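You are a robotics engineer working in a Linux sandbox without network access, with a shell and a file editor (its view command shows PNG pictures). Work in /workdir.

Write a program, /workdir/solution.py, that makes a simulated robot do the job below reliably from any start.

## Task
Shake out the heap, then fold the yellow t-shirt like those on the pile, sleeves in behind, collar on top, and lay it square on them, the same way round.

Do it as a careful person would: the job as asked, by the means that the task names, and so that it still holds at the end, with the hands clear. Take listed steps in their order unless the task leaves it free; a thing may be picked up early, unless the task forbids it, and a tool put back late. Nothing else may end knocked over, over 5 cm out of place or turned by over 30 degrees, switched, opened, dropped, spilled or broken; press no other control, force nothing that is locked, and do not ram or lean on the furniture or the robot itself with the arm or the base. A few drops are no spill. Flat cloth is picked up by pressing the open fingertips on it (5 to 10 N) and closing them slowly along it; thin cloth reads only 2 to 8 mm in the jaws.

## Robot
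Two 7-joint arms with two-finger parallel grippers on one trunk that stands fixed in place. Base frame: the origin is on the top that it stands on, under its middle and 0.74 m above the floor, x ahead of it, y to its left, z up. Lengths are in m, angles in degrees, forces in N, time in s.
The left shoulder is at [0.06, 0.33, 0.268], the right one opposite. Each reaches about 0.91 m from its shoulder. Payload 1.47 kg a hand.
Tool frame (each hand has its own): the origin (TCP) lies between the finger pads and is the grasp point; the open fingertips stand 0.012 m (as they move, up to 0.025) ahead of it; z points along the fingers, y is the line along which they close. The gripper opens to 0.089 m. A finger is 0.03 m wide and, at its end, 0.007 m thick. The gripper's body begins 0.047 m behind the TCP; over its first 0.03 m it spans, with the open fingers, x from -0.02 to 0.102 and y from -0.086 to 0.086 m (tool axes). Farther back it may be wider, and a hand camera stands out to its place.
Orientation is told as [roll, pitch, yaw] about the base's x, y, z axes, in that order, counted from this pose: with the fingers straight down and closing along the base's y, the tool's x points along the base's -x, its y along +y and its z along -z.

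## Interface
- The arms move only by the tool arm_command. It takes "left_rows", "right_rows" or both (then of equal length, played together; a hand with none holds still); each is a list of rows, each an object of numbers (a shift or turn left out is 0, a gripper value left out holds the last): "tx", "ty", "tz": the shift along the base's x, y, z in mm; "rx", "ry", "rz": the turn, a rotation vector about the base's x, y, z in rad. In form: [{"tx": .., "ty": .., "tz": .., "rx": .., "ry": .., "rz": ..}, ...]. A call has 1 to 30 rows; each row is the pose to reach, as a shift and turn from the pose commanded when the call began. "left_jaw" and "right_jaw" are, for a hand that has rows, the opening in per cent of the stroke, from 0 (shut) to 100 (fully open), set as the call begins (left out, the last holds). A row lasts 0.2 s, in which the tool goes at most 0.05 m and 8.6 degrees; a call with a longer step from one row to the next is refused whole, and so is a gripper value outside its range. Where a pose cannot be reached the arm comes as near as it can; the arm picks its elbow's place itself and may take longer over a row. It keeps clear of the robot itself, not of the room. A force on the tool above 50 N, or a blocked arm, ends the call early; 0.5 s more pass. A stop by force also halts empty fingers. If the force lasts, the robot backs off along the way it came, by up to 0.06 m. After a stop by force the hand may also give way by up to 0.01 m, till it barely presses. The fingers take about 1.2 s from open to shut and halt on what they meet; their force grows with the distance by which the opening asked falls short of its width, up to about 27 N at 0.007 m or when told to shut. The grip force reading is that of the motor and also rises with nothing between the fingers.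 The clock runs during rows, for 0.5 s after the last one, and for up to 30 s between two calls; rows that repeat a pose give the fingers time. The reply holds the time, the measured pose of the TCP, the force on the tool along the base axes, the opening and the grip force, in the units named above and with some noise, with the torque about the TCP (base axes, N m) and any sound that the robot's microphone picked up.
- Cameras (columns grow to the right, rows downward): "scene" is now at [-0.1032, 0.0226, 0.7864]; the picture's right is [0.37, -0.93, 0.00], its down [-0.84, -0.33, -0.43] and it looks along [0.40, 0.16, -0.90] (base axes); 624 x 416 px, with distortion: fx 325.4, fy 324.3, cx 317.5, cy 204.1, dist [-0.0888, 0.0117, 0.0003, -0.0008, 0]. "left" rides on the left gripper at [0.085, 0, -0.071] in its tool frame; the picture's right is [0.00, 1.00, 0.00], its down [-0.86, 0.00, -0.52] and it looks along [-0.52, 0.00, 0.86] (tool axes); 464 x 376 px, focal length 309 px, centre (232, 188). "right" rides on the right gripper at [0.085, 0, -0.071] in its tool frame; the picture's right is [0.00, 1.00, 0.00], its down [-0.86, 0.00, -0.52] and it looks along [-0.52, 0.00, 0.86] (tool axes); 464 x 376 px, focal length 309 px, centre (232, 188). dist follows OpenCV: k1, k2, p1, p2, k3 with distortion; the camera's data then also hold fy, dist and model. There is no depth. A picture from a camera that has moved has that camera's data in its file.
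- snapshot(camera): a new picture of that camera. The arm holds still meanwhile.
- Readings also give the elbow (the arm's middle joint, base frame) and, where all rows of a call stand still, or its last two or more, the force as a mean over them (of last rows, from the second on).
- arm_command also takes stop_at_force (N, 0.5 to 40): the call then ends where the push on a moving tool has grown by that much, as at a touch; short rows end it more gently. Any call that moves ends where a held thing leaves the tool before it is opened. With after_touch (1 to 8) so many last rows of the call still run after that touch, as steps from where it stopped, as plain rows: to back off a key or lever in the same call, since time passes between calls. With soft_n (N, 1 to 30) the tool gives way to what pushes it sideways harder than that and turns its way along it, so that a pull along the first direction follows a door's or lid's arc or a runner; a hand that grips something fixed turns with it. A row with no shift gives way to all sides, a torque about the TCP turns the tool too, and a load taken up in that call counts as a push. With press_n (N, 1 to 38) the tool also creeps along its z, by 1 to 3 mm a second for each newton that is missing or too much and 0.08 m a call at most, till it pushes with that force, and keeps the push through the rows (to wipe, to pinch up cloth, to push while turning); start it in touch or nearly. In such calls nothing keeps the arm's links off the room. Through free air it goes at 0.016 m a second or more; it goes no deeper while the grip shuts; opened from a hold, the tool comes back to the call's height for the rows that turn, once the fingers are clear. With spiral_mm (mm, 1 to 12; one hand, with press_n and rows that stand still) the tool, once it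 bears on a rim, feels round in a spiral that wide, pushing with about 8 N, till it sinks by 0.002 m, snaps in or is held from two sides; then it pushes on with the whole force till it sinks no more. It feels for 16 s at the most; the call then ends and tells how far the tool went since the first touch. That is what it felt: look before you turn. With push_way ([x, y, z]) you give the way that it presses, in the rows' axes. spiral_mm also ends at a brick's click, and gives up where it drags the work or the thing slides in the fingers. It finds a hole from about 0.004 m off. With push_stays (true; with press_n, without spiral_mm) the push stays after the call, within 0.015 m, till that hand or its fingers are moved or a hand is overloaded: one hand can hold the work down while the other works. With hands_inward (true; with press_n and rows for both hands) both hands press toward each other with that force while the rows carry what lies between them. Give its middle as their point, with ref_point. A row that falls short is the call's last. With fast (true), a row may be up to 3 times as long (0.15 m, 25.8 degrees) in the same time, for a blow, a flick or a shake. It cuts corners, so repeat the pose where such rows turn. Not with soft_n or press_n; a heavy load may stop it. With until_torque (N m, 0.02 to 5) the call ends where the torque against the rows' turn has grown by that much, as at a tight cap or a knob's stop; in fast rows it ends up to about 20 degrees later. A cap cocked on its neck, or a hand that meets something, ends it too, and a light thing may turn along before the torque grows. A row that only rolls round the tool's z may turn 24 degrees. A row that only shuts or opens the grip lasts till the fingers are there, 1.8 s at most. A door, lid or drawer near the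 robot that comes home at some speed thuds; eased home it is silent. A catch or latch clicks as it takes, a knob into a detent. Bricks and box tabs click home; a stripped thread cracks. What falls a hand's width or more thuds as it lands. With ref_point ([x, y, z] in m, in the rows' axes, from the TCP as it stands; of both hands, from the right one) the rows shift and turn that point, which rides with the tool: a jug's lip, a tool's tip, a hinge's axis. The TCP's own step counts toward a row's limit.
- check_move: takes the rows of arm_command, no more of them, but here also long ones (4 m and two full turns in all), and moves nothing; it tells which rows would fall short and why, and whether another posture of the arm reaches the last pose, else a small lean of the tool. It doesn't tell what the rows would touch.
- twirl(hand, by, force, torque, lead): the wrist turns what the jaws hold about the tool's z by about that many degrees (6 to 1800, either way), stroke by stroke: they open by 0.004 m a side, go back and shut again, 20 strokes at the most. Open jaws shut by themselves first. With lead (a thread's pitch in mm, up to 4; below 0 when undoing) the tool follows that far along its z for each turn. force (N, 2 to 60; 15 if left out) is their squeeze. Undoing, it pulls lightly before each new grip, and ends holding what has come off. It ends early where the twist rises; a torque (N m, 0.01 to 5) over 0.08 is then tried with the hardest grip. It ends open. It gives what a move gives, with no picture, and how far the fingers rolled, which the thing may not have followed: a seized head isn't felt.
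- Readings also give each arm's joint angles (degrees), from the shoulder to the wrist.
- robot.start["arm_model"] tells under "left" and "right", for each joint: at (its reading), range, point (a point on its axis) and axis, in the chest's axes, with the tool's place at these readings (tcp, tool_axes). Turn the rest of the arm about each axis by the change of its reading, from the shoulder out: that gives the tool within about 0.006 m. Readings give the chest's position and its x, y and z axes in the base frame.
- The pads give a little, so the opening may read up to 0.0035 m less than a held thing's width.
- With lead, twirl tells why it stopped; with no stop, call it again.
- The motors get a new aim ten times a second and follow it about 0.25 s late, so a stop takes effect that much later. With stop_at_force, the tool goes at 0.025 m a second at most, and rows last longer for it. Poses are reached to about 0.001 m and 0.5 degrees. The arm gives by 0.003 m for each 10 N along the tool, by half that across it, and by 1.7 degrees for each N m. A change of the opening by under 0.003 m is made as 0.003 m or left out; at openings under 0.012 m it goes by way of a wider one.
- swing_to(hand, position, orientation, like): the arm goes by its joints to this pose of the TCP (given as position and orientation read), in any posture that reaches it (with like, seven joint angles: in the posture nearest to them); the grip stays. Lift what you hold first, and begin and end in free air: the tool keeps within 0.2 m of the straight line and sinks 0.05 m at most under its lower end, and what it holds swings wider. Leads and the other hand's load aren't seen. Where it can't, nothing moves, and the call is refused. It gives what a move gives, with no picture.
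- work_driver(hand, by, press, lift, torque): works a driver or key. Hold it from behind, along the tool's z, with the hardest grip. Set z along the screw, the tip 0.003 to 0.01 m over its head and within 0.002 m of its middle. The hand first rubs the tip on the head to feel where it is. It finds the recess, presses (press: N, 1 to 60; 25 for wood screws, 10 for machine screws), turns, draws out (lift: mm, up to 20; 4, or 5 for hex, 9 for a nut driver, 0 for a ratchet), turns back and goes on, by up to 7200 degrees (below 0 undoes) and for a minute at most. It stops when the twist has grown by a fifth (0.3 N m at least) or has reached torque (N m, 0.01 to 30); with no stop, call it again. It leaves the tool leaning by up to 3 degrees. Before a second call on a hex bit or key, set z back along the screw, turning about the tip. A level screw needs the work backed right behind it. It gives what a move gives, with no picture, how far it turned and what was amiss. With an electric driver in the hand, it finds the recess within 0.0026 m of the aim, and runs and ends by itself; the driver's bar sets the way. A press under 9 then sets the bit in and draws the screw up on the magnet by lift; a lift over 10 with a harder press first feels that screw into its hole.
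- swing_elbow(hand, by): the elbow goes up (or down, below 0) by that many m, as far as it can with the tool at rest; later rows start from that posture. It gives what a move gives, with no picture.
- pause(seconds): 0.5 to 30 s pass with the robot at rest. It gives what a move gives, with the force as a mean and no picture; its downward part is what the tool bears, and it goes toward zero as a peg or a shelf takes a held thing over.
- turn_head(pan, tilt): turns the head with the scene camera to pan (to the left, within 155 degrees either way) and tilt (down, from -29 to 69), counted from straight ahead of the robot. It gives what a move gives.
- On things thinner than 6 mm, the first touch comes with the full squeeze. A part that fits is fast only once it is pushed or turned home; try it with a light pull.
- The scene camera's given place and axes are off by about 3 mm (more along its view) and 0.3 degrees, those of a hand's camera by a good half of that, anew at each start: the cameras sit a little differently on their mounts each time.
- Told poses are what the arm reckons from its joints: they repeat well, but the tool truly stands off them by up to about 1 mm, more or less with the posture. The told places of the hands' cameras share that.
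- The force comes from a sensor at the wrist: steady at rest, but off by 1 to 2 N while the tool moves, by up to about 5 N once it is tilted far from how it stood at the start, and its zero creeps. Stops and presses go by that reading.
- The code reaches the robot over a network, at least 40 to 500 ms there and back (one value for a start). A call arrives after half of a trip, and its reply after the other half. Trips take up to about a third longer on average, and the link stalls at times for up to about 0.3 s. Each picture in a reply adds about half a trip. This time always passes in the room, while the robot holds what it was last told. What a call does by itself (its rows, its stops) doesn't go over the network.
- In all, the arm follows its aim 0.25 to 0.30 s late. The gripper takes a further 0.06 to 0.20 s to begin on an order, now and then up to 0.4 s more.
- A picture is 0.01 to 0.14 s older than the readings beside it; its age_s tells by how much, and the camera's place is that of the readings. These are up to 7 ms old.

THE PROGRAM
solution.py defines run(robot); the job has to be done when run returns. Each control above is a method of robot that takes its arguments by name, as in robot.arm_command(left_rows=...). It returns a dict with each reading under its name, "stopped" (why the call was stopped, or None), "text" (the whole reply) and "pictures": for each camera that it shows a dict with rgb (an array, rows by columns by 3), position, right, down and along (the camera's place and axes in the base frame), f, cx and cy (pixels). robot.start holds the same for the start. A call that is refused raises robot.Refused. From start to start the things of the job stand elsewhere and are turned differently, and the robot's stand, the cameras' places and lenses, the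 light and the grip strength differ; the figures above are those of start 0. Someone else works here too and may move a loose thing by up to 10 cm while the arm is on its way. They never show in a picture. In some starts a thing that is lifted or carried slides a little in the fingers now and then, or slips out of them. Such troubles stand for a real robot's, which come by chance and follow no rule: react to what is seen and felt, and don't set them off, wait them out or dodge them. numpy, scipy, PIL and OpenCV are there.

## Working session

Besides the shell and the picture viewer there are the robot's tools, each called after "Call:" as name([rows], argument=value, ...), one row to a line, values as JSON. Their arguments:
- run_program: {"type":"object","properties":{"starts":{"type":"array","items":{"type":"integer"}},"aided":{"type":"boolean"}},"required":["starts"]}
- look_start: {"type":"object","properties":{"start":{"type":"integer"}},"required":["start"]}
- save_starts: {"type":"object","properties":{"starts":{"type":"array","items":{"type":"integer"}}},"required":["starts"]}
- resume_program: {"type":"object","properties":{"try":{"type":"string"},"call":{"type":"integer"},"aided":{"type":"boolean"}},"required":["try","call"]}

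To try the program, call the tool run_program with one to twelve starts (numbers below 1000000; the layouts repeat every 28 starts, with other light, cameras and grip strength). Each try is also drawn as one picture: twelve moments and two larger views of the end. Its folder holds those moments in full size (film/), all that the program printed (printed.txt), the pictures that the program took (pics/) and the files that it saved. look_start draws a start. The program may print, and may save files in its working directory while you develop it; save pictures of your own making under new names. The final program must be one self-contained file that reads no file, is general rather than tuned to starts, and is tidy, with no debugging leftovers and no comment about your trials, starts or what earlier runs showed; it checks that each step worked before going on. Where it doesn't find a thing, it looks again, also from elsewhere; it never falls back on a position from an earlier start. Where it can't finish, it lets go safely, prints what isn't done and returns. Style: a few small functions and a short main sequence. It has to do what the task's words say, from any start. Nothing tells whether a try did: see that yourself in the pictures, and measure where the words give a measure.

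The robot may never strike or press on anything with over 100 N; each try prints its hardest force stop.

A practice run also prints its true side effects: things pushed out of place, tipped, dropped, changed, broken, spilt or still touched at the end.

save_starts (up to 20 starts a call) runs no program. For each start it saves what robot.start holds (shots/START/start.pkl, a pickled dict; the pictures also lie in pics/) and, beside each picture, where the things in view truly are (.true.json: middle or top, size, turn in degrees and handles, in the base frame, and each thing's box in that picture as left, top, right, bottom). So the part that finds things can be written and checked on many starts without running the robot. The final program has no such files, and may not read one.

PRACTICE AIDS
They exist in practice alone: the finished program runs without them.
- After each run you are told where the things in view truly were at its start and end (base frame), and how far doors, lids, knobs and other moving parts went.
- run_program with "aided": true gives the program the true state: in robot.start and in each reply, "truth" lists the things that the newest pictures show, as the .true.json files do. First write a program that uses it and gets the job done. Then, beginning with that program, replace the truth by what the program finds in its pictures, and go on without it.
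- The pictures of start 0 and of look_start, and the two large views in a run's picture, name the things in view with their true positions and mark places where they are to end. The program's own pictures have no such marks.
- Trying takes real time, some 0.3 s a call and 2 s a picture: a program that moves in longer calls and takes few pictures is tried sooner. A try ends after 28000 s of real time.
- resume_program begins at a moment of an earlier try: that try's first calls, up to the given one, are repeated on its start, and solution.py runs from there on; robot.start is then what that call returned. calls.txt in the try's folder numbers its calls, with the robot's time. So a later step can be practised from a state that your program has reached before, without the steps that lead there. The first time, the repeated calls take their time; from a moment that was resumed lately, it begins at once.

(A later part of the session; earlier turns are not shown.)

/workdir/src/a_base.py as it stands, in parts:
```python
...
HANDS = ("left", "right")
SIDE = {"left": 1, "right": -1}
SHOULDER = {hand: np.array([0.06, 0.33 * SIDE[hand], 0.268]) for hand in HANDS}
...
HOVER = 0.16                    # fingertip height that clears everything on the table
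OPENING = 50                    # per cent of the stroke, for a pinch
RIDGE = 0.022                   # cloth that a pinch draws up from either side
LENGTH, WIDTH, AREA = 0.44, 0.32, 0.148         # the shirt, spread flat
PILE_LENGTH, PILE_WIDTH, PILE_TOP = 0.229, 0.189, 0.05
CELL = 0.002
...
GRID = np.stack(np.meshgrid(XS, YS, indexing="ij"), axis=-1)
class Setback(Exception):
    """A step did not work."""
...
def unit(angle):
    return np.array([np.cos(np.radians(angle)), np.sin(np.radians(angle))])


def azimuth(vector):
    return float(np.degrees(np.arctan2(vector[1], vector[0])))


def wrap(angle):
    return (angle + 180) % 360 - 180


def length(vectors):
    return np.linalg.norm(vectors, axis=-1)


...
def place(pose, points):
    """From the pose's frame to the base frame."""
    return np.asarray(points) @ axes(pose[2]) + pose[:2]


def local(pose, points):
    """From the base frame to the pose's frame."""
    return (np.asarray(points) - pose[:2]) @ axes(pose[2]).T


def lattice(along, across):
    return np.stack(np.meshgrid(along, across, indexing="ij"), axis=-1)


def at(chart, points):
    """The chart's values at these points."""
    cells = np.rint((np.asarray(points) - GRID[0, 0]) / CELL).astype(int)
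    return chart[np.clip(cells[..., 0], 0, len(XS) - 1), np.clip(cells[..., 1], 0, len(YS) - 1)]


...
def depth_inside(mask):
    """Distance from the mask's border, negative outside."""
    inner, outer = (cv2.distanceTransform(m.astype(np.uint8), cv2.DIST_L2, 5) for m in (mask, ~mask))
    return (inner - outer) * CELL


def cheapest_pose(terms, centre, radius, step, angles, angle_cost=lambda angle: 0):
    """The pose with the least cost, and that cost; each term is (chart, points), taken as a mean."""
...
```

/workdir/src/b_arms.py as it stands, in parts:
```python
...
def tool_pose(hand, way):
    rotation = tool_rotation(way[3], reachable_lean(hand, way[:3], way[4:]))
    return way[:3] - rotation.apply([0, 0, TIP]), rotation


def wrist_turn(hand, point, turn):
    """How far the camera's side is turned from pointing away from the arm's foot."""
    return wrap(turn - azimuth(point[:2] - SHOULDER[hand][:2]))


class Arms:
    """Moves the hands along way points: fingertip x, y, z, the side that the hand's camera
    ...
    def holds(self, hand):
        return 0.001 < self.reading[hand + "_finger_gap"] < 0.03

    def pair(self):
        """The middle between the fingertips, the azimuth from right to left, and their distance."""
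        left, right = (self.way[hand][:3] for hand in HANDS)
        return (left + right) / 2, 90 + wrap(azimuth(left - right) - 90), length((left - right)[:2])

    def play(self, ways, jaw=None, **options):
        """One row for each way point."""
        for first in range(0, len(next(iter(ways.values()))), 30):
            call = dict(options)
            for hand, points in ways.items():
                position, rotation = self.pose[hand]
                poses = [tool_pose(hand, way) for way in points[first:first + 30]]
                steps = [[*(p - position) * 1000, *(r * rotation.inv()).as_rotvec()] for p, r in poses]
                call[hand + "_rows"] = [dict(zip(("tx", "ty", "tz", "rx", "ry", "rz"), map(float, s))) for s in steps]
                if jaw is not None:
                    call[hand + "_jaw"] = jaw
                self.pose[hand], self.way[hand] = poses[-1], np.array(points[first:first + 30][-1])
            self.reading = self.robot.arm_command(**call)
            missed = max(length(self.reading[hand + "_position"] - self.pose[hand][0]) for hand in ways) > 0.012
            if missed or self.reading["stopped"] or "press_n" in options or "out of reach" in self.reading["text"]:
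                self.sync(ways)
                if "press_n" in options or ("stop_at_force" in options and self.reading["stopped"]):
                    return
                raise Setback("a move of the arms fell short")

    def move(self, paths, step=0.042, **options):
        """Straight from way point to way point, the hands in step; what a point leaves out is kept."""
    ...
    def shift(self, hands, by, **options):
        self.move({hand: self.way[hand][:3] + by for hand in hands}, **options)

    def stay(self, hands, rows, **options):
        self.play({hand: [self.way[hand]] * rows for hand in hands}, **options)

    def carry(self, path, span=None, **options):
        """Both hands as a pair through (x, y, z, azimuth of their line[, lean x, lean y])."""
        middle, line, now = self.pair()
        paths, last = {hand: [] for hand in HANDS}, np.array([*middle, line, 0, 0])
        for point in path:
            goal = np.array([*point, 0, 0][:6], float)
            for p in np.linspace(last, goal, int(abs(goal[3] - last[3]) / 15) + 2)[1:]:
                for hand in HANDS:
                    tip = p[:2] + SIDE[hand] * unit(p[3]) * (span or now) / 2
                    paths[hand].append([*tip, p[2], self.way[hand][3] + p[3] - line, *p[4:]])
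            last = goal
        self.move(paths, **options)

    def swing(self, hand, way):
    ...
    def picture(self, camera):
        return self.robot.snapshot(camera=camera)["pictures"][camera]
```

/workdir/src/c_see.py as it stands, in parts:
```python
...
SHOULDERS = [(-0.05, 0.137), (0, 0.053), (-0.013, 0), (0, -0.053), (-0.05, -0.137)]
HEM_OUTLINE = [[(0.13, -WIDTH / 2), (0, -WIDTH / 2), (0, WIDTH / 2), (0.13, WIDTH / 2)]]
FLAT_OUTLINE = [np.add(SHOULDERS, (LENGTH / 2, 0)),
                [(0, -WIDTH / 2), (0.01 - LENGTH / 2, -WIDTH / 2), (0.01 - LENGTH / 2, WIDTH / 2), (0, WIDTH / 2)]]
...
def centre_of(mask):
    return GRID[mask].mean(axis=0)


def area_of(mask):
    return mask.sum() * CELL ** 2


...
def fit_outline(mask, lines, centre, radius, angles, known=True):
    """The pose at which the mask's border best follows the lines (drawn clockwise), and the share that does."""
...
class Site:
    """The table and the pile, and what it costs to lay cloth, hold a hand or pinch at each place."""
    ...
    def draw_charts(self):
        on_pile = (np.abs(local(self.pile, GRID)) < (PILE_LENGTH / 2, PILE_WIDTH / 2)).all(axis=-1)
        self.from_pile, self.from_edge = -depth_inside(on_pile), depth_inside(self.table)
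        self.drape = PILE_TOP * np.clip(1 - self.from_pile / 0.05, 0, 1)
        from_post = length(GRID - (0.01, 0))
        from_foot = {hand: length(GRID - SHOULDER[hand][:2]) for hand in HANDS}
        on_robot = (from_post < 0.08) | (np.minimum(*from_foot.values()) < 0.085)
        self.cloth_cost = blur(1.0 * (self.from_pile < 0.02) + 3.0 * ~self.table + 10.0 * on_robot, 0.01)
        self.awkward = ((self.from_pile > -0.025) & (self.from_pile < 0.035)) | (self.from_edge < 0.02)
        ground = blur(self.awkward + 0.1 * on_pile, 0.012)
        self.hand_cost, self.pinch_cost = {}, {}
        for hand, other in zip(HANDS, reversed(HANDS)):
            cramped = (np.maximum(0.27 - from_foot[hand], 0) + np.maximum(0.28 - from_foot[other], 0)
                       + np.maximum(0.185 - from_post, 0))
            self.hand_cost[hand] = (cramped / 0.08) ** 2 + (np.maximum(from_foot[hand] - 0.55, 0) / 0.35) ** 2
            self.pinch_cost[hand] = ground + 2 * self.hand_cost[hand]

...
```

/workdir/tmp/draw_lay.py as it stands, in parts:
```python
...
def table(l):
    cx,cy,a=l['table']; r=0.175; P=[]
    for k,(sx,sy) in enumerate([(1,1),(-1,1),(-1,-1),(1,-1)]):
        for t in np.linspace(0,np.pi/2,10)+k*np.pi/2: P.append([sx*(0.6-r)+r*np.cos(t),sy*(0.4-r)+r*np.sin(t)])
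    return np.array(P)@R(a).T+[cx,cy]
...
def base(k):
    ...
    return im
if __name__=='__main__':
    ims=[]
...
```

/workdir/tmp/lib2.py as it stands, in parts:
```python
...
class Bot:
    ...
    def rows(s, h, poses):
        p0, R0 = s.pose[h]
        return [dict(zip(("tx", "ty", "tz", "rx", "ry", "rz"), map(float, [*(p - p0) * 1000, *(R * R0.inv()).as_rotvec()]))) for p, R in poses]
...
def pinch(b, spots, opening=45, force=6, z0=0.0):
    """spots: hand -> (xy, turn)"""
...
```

View /workdir/tmp/a.png

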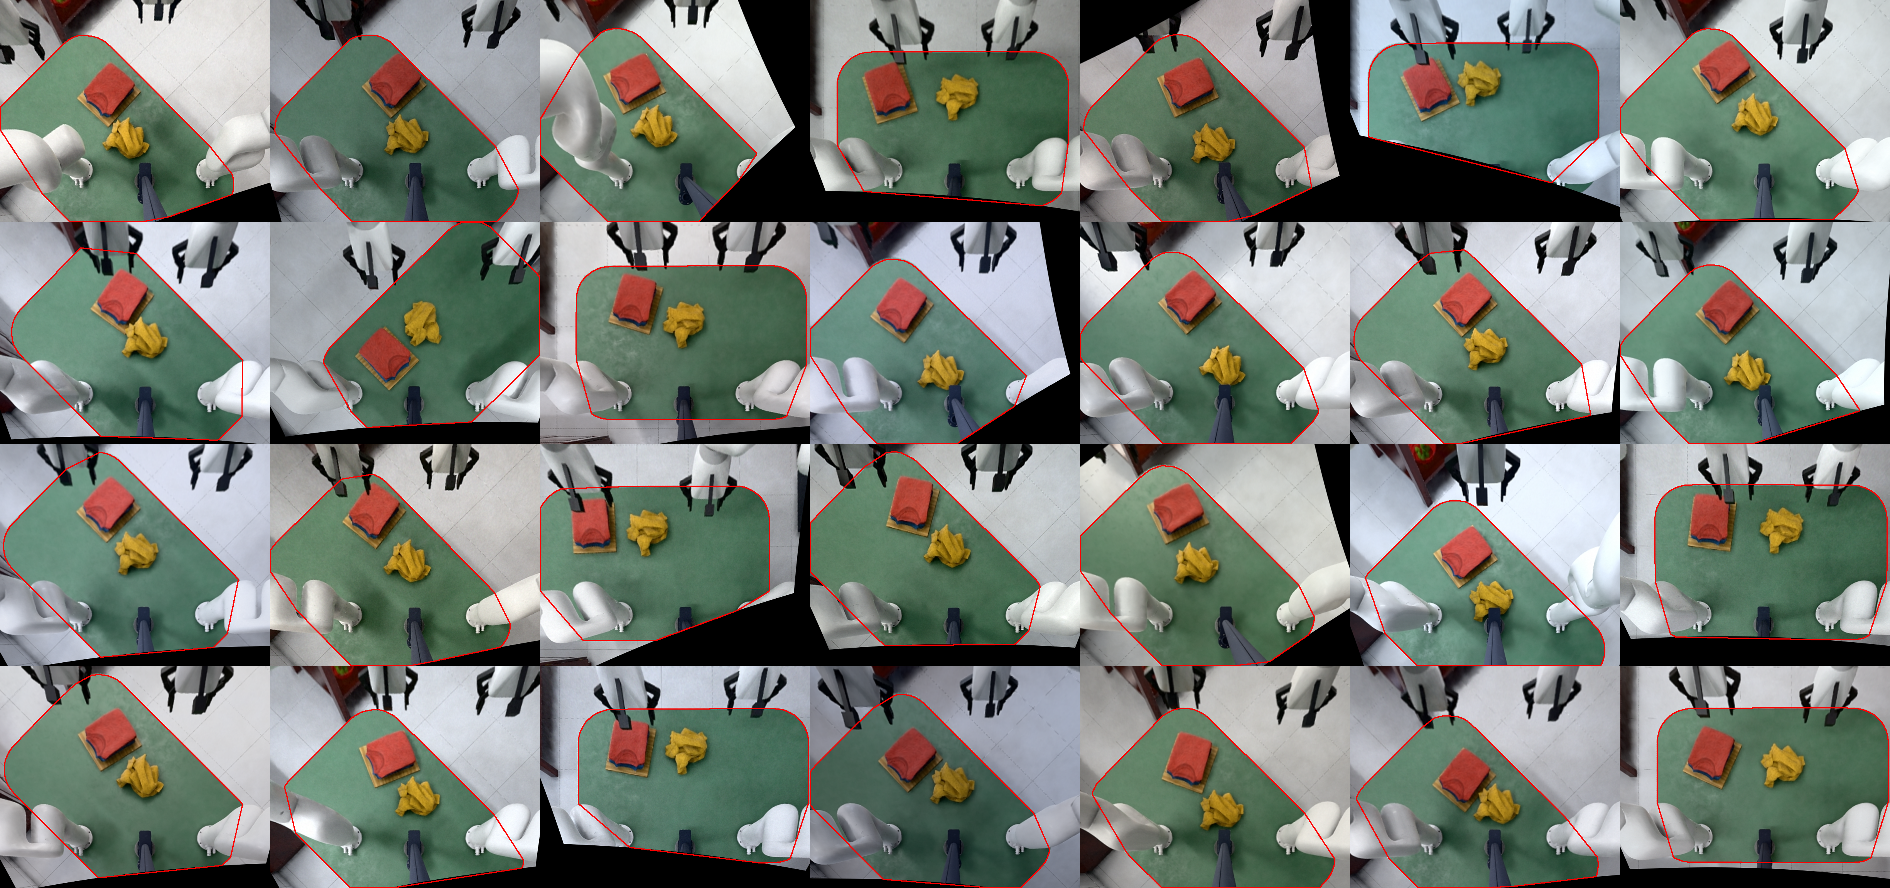

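```bash
cd /workdir/src; python3 - <<'EOF'
s=open('b_arms.py').read()
s=s.replace('''    def carry(self, path, span=None, **options):
        """Both hands as a pair through (x, y, z, azimuth of their line[, lean x, lean y])."""
        middle, line, now = self.pair()
        paths, last = {hand: [] for hand in HANDS}, np.array([*middle, line, 0, 0])
        for point in path:
            goal = np.array([*point, 0, 0][:6], float)
            for p in np.linspace(last, goal, int(abs(goal[3] - last[3]) / 15) + 2)[1:]:
                for hand in HANDS:
                    tip = p[:2] + SIDE[hand] * unit(p[3]) * (span or now) / 2
                    paths[hand].append([*tip, p[2], self.way[hand][3] + p[3] - line, *p[4:]])
            last = goal
        self.move(paths, **options)
''','''    def carry(self, path, span=None, floor=None, **options):
        """Both hands as a pair through (x, y, z, azimuth of their line[, lean x, lean y]), above the floor chart."""
        middle, line, now = self.pair()
        paths, last = {hand: [] for hand in HANDS}, np.array([*middle, line, 0, 0])
        for point in path:
            goal = np.array([*point, 0, 0][:6], float)
            for p in np.linspace(last, goal, int(abs(goal[3] - last[3]) / 15) + 2)[1:]:
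                for hand in HANDS:
                    tip = p[:2] + SIDE[hand] * unit(p[3]) * (span or now) / 2
                    height = p[2] if floor is None else max(p[2], at(floor, tip))
                    paths[hand].append([*tip, height, self.way[hand][3] + p[3] - line, *p[4:]])
            last = goal
        self.move(paths, **options)
''')
s=s.replace('''    def play(self, ways, jaw=None, **options):
        """One row for each way point."""
        for first in range(0, len(next(iter(ways.values()))), 30):
            call = dict(options)
            for hand, points in ways.items():
                position, rotation = self.pose[hand]
                poses = [tool_pose(hand, way) for way in points[first:first + 30]]
                steps = [[*(p - position) * 1000, *(r * rotation.inv()).as_rotvec()] for p, r in poses]
                call[hand + "_rows"] = [dict(zip(("tx", "ty", "tz", "rx", "ry", "rz"), map(float, s))) for s in steps]
                if jaw is not None:
                    call[hand + "_jaw"] = jaw
                self.pose[hand], self.way[hand] = poses[-1], np.array(points[first:first + 30][-1])
''','''    def rows(self, hand, ways):
        position, rotation = self.pose[hand]
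        poses = [tool_pose(hand, np.array(way, float)) for way in ways]
        steps = [[*(p - position) * 1000, *(r * rotation.inv()).as_rotvec()] for p, r in poses]
        return [dict(zip(("tx", "ty", "tz", "rx", "ry", "rz"), map(float, step))) for step in steps]

    def can_reach(self, hand, way):
        return "fall short" not in self.robot.check_move(**{hand + "_rows": self.rows(hand, [way])})["text"]

    def play(self, ways, jaw=None, **options):
        """One row for each way point."""
        for first in range(0, len(next(iter(ways.values()))), 30):
            call = dict(options)
            for hand, points in ways.items():
                call[hand + "_rows"] = self.rows(hand, points[first:first + 30])
                if jaw is not None:
                    call[hand + "_jaw"] = jaw
                self.way[hand] = np.array(points[first:first + 30][-1])
                self.pose[hand] = tool_pose(hand, self.way[hand])
''')
open('b_arms.py','w').write(s)
s=open('c_see.py').read()
s=s.replace('''        from_post = length''','''        self.floor = 0.01 + (PILE_TOP + 0.005) * np.clip(1 - (self.from_pile - 0.035) / 0.03, 0, 1)
        from_post = length''')
open('c_see.py','w').write(s)
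EOF
cat > d_steps.py <<'EOF'

# ---------------------------------------------------------------- holding and laying

PINCH_FORCE = 8
END_LEAN = 35
STROKE = 0.0


def plan_lay(site, span, hang, senses, next_pinches, next_cost=lambda angle, sense: 0):
    """Where to lay cloth that hangs from the hands: the pose at which they end, facing away from the
    robot, and the sense in which they get there. next_pinches(sense) gives each hand's next spot."""
    plans = []
    for sense in senses:
        terms = [(site.cloth_cost, lattice(-sense * np.linspace(0, hang, 7), np.linspace(-0.19, 0.19, 7)))]
        for hand, spot in next_pinches(sense).items():
            terms.append((site.pinch_cost[hand], spot))
            terms.append((site.hand_cost[hand], lattice(-sense * np.linspace(0, hang, 4), [SIDE[hand] * span / 2])))
        pose, cost = cheapest_pose(terms, (0.4, 0.0), 0.36, 0.01, np.arange(-70, 71, 5),
                                   lambda angle: 0.15 * (angle / 60) ** 4 + next_cost(angle, sense))
        plans.append((cost, pose, sense))
    return min(plans, key=lambda plan: plan[0])[1:]


def hover_over(arms, hand, pinch, turning, ends):
    """Bring a hand above its pinch, with the camera on the side that leaves the wrist room to turn."""
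    def strain(turn):
        start, bearing = wrist_turn(hand, pinch, turn), azimuth(pinch[:2] - SHOULDER[hand][:2])
        return max(abs(start), *(abs(start + turning - azimuth(end - SHOULDER[hand][:2]) + bearing) for end in ends))

    for turn in sorted(pinch[2] + np.array([90, -90]), key=strain):
        if (strain(turn) < 175 and arms.swing(hand, [*pinch[:2], HOVER, turn, 0, 0])
                and arms.can_reach(hand, [*pinch[:2], 0.005, turn, 0, 0])):
            return
    raise Setback(f"the {hand} hand cannot get to the cloth")


def press_and_close(arms, site, spots):
    """Press the open fingertips on the cloth and close them along it."""
    from_pile = np.array([at(site.from_pile, spot) for spot in spots.values()])
    arms.move({hand: [*spot, at(site.floor, spot) + 0.008] for hand, spot in spots.items()}, jaw=OPENING)
    beside_pile = ((from_pile > -0.02) & (from_pile < 0.06)).any()
    arms.stay(spots, 22 if beside_pile else 7, press_n=PINCH_FORCE)
    arms.stay(spots, 4, jaw=0, press_n=PINCH_FORCE)


def take(arms, site, shirt, pinches, line, ends):
    """Pinch the cloth with both hands; they will be turned to this line and pass over these ends."""
    left, right = (pinches[hand][:2] for hand in HANDS)
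    turning = line - 90 - wrap(azimuth(left - right) - 90)
    for hand in HANDS:
        offset = SIDE[hand] * unit(line) * length(left - right) / 2
        hover_over(arms, hand, pinches[hand], turning, [end + offset for end in ends])
    for hand in HANDS:
        if has_moved(site, shirt, arms.picture(hand), pinches[hand][:2]):
            raise Setback("the shirt was moved")
    spots = {hand: pinches[hand][:2] for hand in HANDS}
    for _ in range(3):
        press_and_close(arms, site, spots)
        spots = {hand: spot + 0.008 * unit(azimuth(centre_of(shirt) - spot))
                 for hand, spot in spots.items() if not arms.holds(hand)}
        if not spots:
            return
        arms.shift(spots, [0, 0, 0.04], jaw=OPENING)
    raise Setback("the fingers did not catch the cloth")


def has_moved(site, shirt, picture, spot):
    return False


def pull_taut(arms, most, force):
    """Draw the hands apart until the cloth between them pulls, then ease off."""
    middle, line, span = arms.pair()
    if all(map(arms.holds, HANDS)) and most > span:
        arms.carry([[*middle, line]], most, step=0.01, stop_at_force=force)
        middle, line, span = arms.pair()
        arms.carry([[*middle, line]], span - 0.008)


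def shake(arms):
    swing = np.array([*unit(arms.pair()[1] - 90) * 0.03, 0, 0, 0, 0])
    strokes = (1, 1, -1, -1, 1, 1, -1, -1, 0, 0, 0)
    arms.play({hand: [arms.way[hand] + stroke * swing for stroke in strokes] for hand in HANDS}, fast=True)


def lay(arms, site, pose, sense, hang, lean=0):
    """Let the lower edge touch down and draw the hands down and away from it, to end at the pose."""
    way, line = sense * unit(pose[2]), pose[2] + 90
    arms.carry([[*pose[:2] - way * (hang + 0.02), max(arms.pair()[0][2], hang + 0.03), line]])
    path = [[*pose[:2] - way * (left + 0.02), left + 0.02, line, *-way * lean * np.clip(1.3 - left / 0.12, 0, 1)]
            for left in np.linspace(hang, 0, int(hang / 0.022))]
    arms.carry([*path, [*pose[:2], 0, line, *-way * lean]], floor=site.floor, step=0.05)
    let_go(arms, way, lean)


def let_go(arms, way, lean):
    arms.stay(HANDS, 1, jaw=25)
    if STROKE:
        arms.shift(HANDS, [*way * STROKE, 0], step=0.015)
    arms.shift(HANDS, [*way * np.sin(np.radians(lean)) * 0.05, 0.04], step=0.02)
    arms.move({hand: [*arms.way[hand][:2], HOVER, arms.way[hand][3], 0, 0] for hand in HANDS}, jaw=100)


# ---------------------------------------------------------------- shaking out

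def pinch_at_corner(site, shirt, corner, line):
    """The pinch nearest to the corner that has both fingertips on cloth: x, y and the way they close."""
    fingers = lattice([-0.025, 0.025], [-0.007, 0.007])
    terms = [(np.clip(0.003 - depth_inside(shirt), 0, 1) * 8, fingers), (length(GRID - corner), [0, 0]),
             (0.1 * (np.abs(site.from_pile) < 0.008), fingers)]
    return cheapest_pose(terms, corner, 0.05, 0.002, line + np.arange(-90, 90, 15),
                         lambda angle: 0.004 * np.sin(np.radians(angle - line)) ** 2)[0]


def by_hands(site, first, second):
    """The two spots shared out between the hands, and what that costs."""
    options = []
    for left, right in ((first, second), (second, first)):
        crossed = max(abs(wrap(azimuth(left[:2] - right[:2]) - 95)) - 60, 0) / 40
        cost = at(site.pinch_cost["left"], left[:2]) + at(site.pinch_cost["right"], right[:2]) + crossed ** 2
        options.append(({"left": left, "right": right}, float(cost)))
    return min(options, key=lambda option: option[1])


def hang_by_corners(arms, site, shirt, pinches, senses):
    """Lift the shirt by two corners, shake it and lay it down again."""
    take(arms, site, shirt, pinches, 90, [np.array([0.35, 0.0])])
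    middle, line, span = arms.pair()
    stage = cheapest_pose([(site.cloth_cost + length(GRID - (0.33, 0)) * 10, [0, 0])], (0.33, 0), 0.15, 0.01, [0])[0]
    arms.carry([[*middle[:2], 0.12, line], [*stage[:2], 0.46, np.clip(line, 70, 110)]])
    pull_taut(arms, 0.6, 2.0)
    shake(arms)
    span = arms.pair()[2]
    if span < 0.37:
        hang, next_at, across = LENGTH - 0.02, LENGTH / 2 - 0.025, WIDTH / 2 - 0.02
    else:
        hang, next_at, across, senses = 0.28, 0.28, WIDTH / 2 - 0.03, (1, -1)
    pose, sense = plan_lay(site, span, hang, senses,
                           lambda sense: {hand: (-sense * next_at, SIDE[hand] * across) for hand in HANDS})
    lay(arms, site, pose, sense, hang)
    return pose, sense, span


def find_flat(site, shirt):
    """The pose of the shirt's middle, pointing to the collar, if it lies spread out."""
    pose, match = fit_outline(shirt, FLAT_OUTLINE, centre_of(shirt), 0.064, np.arange(0, 360, 4), site.table)
    return pose if match > 0.6 and area_of(shirt) > 0.72 * AREA else None


def find_hem(site, shirt):
    """The hem's two corners, if it lies straight."""
    pose, match = fit_outline(shirt, HEM_OUTLINE, centre_of(shirt), 0.28, np.arange(0, 360, 4), site.table)
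    return place(pose, [(0, -WIDTH / 2), (0, WIDTH / 2)]) if match > 0.6 else None


# ---------------------------------------------------------------- folding

COLLAR_HALF = 0.228
CREASE = PILE_WIDTH / 2 - 0.003


def extent(shirt, pose, axis, low, high):
    """From where to where the shirt reaches along one axis of the pose, within a band of the other."""
    points = local(pose, GRID[shirt])
    band = points[(points[:, 1 - axis] > low) & (points[:, 1 - axis] < high), axis]
    if not len(band):
        raise Setback("the shirt is not where it was laid")
    return band.min(), band.max()


def collar_hand(site):
    """The hand that can best hold the collar's end while the shirt is laid across the pile."""
    def cost(hand):
        line = site.pile[2] - 90 + 90 * SIDE[hand]
        ends = {h: place(site.pile, (0.085 if h == hand else -0.1, -PILE_WIDTH / 2)) for h in HANDS}
        reach = max(length(ends[h] - SHOULDER[h][:2]) for h in HANDS)
        return (wrap(line - 90) / 100) ** 4 + (max(reach - 0.7, 0) / 0.14) ** 2
    return min(HANDS, key=cost)


def middle_pinches(site, shirt, flat):
    """A pinch at each side edge on the line that parts the collar's half from the hem's."""
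    top = extent(shirt, flat, 0, -0.08, 0.08)[1]
    pinches = []
    for side in (1, -1):
        hem = extent(shirt, flat, 0, side * 0.11 - 0.01, side * 0.11 + 0.01)[0]
        along = np.linspace(top, hem, 100)
        heights = at(site.drape, place(flat, lattice(along, [side * 0.13])[:, 0]))
        walked = np.r_[0, np.cumsum(np.hypot(np.diff(along), np.diff(heights)))]
        middle = np.interp(COLLAR_HALF + (walked[-1] - LENGTH) / 3, walked, along)
        edge = extent(shirt, flat, 1, middle - 0.04, middle - 0.015)[(side + 1) // 2]
        pinches.append(np.array([*place(flat, (middle, edge - side * 0.019)), flat[2]]))
    return pinches


def fold_in_half(arms, site, shirt, flat):
    """Lift the shirt by its middle and lay it down with the collar's half on top; gives the fold's pose."""
    pinches, _ = by_hands(site, *middle_pinches(site, shirt, flat))
    line = azimuth(pinches["left"][:2] - pinches["right"][:2])
    sense = -int(np.sign(unit(line - 90) @ unit(flat[2])))
    hang, first = COLLAR_HALF - RIDGE, collar_hand(site)

    def next_pinches(sense):
        return {hand: (-sense * (hang - 0.045 if hand == first else -0.005), -sense * CREASE) for hand in HANDS}

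    def next_cost(angle, sense):
        return (wrap(angle + 90 * sense + 90 * SIDE[first] - 90) / 85) ** 6

    pose, _ = plan_lay(site, WIDTH - 0.04, hang, [sense], next_pinches, next_cost)
    take(arms, site, shirt, pinches, pose[2] + 90, [pose[:2], place(pose, (-sense * hang, 0))])
    middle, line, span = arms.pair()
    arms.carry([[*middle[:2], hang + 0.08, line]], step=0.03)
    pull_taut(arms, WIDTH, 1.5)
    lay(arms, site, pose, sense, hang, END_LEAN)
    return np.array([*place(pose, (sense * RIDGE, 0)), pose[2] + 90 + 90 * sense])


def find_half(site, shirt, laid):
    """The pose of the middle of the fold, pointing to the collar, and the length of the half."""
    lines = [[(0.04, -WIDTH / 2), (0, -WIDTH / 2), (0, WIDTH / 2), (0.04, WIDTH / 2)],
             np.add(SHOULDERS[1:-1], (COLLAR_HALF, 0))]
    pose, match = fit_outline(shirt, lines, laid[:2], 0.04, laid[2] + np.arange(-16, 17, 4), site.table)
    top = extent(shirt, pose, 0, -0.08, 0.08)[1]
    if match < 0.4 or abs(top - COLLAR_HALF) > 0.04:
        raise Setback("the shirt did not fall in half")
    return pose, top


def fold_onto_pile(arms, site, shirt, half, top):
    """Lift the half by one side crease, turn the other side under on the pile and lay the rest over it."""
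    first = collar_hand(site)
    fold = extent(shirt, half, 0, CREASE - 0.02, CREASE + 0.02)[0]
    along = {hand: top - 0.045 if hand == first else fold + 0.013 for hand in HANDS}
    pinches = {hand: np.array([*place(half, (along[hand], CREASE)), half[2] + 90]) for hand in HANDS}
    line = 90 + wrap(site.pile[2] + 90 * SIDE[first] - 180)
    offset = np.mean(list(along.values())) - (top + fold) / 2
    far, panel, hang = -PILE_WIDTH / 2, PILE_WIDTH - RIDGE, 0.34 - RIDGE

    def over(across, height, lean=0):
        return [*place(site.pile, (offset, across)), PILE_TOP + height, line, *unit(site.pile[2] - 90) * lean]

    take(arms, site, shirt, pinches, line, [np.array(over(across, 0)[:2]) for across in (far, -far)])
    middle, start_line, span = arms.pair()
    arms.carry([[*middle[:2] - unit(half[2] + 90) * 0.06, 0.2, start_line],
                [*middle[:2] - unit(half[2] + 90) * 0.08, hang + 0.09, start_line]], step=0.03)
    arms.carry([over(far + hang - panel + 0.02, hang + 0.03)])
    arms.carry([over(far, panel), over(far + panel - 0.02, 0.028, END_LEAN), over(far + panel, 0.018, END_LEAN)],
               step=0.02)
    let_go(arms, unit(site.pile[2] + 90), END_LEAN)

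EOF
cat > harness.py <<'EOF'

# ================================================================ practice harness
import os, time, pickle, traceback
LOG = open("log.txt", "w"); T0 = time.time(); START = int(os.getcwd().split("start")[-1]) if "start" in os.getcwd() else 0
class Spy:
    def __init__(s, r): s.r = r; s.start = r.start; s.Refused = r.Refused; s.t = 0; s.truth = r.start.get("truth"); s.n = 0
    def __getattr__(s, name):
        def call(**k):
            s.n += 1
            try: rep = getattr(s.r, name)(**k)
            except s.r.Refused as e:
                log("REFUSED", name, k if name == "swing_to" else "", e); raise
            s.t = rep.get("time_s", s.t)
            if name == "snapshot" and rep.get("truth"): s.truth = rep["truth"]
            extra = [l for l in rep["text"].splitlines() if not l.startswith(("time_s", "left_", "right_", "chest", "head", "left joints", "right joints", "truth", "every row", "taken"))]
            if extra and name != "snapshot": log("  TEXT", name, str(extra)[:300])
            return rep
        return call
SPY = None
def log(*a): print("[%d %.0f r%.0f]" % (SPY.n, SPY.t, time.time() - T0), *a, file=LOG, flush=True)
def rnd(v):
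    if isinstance(v, dict): return {k: rnd(x) for k, x in v.items()}
    if isinstance(v, (list, tuple)): return [rnd(x) for x in v]
    if isinstance(v, (np.ndarray, float, np.floating)): return np.round(np.asarray(v, float), 3).tolist() if np.size(v) < 30 else "..."
    return v
def state(arms, tag):
    L = arms.reading
    log(tag, *["%s %s gap=%.4f gf=%.0f F=%s q=%s |" % (h[0], rnd(arms.way[h]), L[h + "_finger_gap"], L[h + "_grip_force"], L[h + "_wrist_force"], np.round(L[h + "_joint angles"]).astype(int).tolist()) for h in HANDS])
def truth(name="yellow t-shirt"):
    for t in SPY.truth or []:
        if t["name"] == name: return t
def traced(name, result=True, arms_state=False):
    f = globals()[name]
    def g(*a, **k):
        if name == "let_go": state(a[0], "before let_go")
        r = f(*a, **k)
        if arms_state: state(a[0], name)
        if result: log(name, "->", rnd(r))
        return r
    globals()[name] = g
for n in ("plan_lay", "find_flat", "find_hem", "find_half", "fit_outline", "middle_pinches", "collar_hand", "hang_by_corners", "by_hands", "pinch_at_corner", "has_moved", "shows_front", "faults", "choose_corners"):
    if n in globals() and n not in ("by_hands",): traced(n)
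for n in ("press_and_close", "pull_taut", "let_go"): traced(n, False, n != "let_go")
LOOKS = []
_look = Site.look
def look(site, *a, **k):
    shirt, pic = _look(site, *a, **k); t = truth()
    log("LOOK", len(LOOKS), "area %.2f" % (area_of(shirt) / AREA), {k: t[k] for k in ("top_z", "own_corners", "neck", "lies_open")} if t else "")
    LOOKS.append(dict(shirt=np.packbits(shirt), picture={k: v for k, v in pic.items()}, truth=SPY.truth, pile=site.pile, table=np.packbits(site.table), call=SPY.n, pinches=None))
    pickle.dump(LOOKS, open("looks.pkl", "wb"))
    return shirt, pic
Site.look = look
_take = take
def take(arms, site, shirt, pinches, *a, **k):
    log("TAKE", rnd(pinches), rnd(a)); LOOKS[-1]["pinches"] = pinches; pickle.dump(LOOKS, open("looks.pkl", "wb"))
    return _take(arms, site, shirt, pinches, *a, **k)
EOF
cat > exp.py <<'EOF'

def main(robot):
    global PINCH_FORCE, END_LEAN, STROKE
    v = ORDER.index(START) if START in ORDER else 0
    END_LEAN, STROKE = [(35, 0), (0, 0.035), (20, 0.03)][v % 3]
    log("variant", END_LEAN, STROKE)
    arms = Arms(robot); site = Site(arms); red = truth("folded red t-shirt")
    log("pile", rnd(site.pile), red["centre"], red["yaw"] + 90)
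    shirt, pic = site.look()
    oc = np.array(truth()["own_corners"])[:, :2]; sl, sr = oc[2], oc[3]
    l = azimuth(sl - sr); u, n = unit(l), unit(l - 90)
    pinches = {"right": np.array([*sr + 0.03 * n - 0.002 * u, l]), "left": np.array([*sl + 0.005 * u - 0.012 * n, l])}
    if at(site.from_pile, pinches["left"][:2]) < 0.045: pinches["left"] = np.array([*sl - 0.008 * u - 0.012 * n, l + 90])
    hang_by_corners(arms, site, shirt, pinches, (1,))
    shirt, pic = site.look()
    hem = find_hem(site, shirt); oc = np.array(truth()["own_corners"])[:2, :2]
    if hem is None or min(length(hem - oc).max(), length(hem[::-1] - oc).max()) > 0.04: log("HEM BY TRUTH"); hem = oc
    spots, cost = by_hands(site, *hem); l = azimuth(spots["left"] - spots["right"])
    hang_by_corners(arms, site, shirt, {h: pinch_at_corner(site, shirt, spots[h], l) for h in HANDS}, (1,))
    shirt, pic = site.look()
    flat = find_flat(site, shirt)
    if flat is None: return
    laid = fold_in_half(arms, site, shirt, flat)
    shirt, pic = site.look()
    half, top = find_half(site, shirt, laid)
    fold_onto_pile(arms, site, shirt, half, top)
    site.look()

ORDER = [0, 1, 2, 19, 26, 17, 8, 3, 18, 24, 20, 13]
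def run(robot):
    global SPY
    SPY = Spy(robot)
    try: main(SPY)
    except (Setback, robot.Refused) as e:
        log(traceback.format_exc()); print("aborted", repr(e))
EOF
cd /workdir; cat src/a_base.py src/b_arms.py src/c_see.py src/d_steps.py > tmp/m.py; cat > tmp/t_plan.py <<'EOF'
import sys,json,time; sys.path.insert(0,'/workdir/tmp')
from m import *
import m, draw_lay as D
def site_of(k):
    l=D.L[str(k)]; s=Site.__new__(Site); T=D.table(l)
    s.table=cv2.fillPoly(np.zeros(GRID.shape[:2],np.uint8),[np.rint((T-GRID[0,0])/CELL).astype(np.int32)[:,::-1]],1)>0
    s.pile=np.array([*l['pile'][:2],l['pile'][2]+90]); s.draw_charts(); return s
if __name__=='__main__':
  for which in (0,1,2):
    ims=[]
    for k in range(28):
        s=site_of(k); im=D.base(k); first=collar_hand(s)
        if which==0: span,hang,sen,nx,nc=0.43,0.28,(1,-1),lambda sense:{h:(-sense*0.28,SIDE[h]*0.13) for h in HANDS},lambda a,b:0
        if which==1: span,hang,sen,nx,nc=0.27,0.42,(1,),lambda sense:{h:(-sense*0.195,SIDE[h]*0.14) for h in HANDS},lambda a,b:0
        if which==2: span,hang,sen,nx,nc=0.28,0.206,(1,),lambda sense:{h:(-sense*(0.16 if h==first else -0.005),-sense*CREASE) for h in HANDS},lambda angle,sense:(wrap(angle+90*sense+90*SIDE[first]-90)/85)**6
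        pose,sense=plan_lay(s,span,hang,sen,nx,nc)
        cv2.polylines(im,[D.px(place(pose,[(0,.16),(0,-.16),(-sense*hang,-.16),(-sense*hang,.16)]))],True,(0,220,250),2)
        for h in HANDS:
            col=(255,0,0) if h=='left' else (255,0,255)
            cv2.line(im,*[tuple(p) for p in D.px(place(pose,[(0,SIDE[h]*span/2),(-sense*hang,SIDE[h]*span/2)])).tolist()],col,1)
            cv2.circle(im,tuple(D.px(place(pose,nx(sense)[h]))[0].tolist()),4,col,-1)
        cv2.putText(im,'%d %d %s %.2f'%(pose[2],sense,first[0],sum(at(s.pinch_cost[h],place(pose,nx(sense)[h])) for h in HANDS)),(150,20),0,0.5,(0,0,0),1)
        ims.append(im[:240,40:310])
    cv2.imwrite('/workdir/tmp/p%d.png'%which,np.vstack([np.hstack(ims[i:i+7]) for i in range(0,28,7)]))
  cv2.imwrite('/workdir/tmp/a.png',np.vstack([cv2.imread('/workdir/tmp/p%d.png'%w) for w in (1,2)]))
EOF
time python3 tmp/t_plan.py
```

```text
real	0m27.622s
user	0m27.424s
sys	0m0.316s
```

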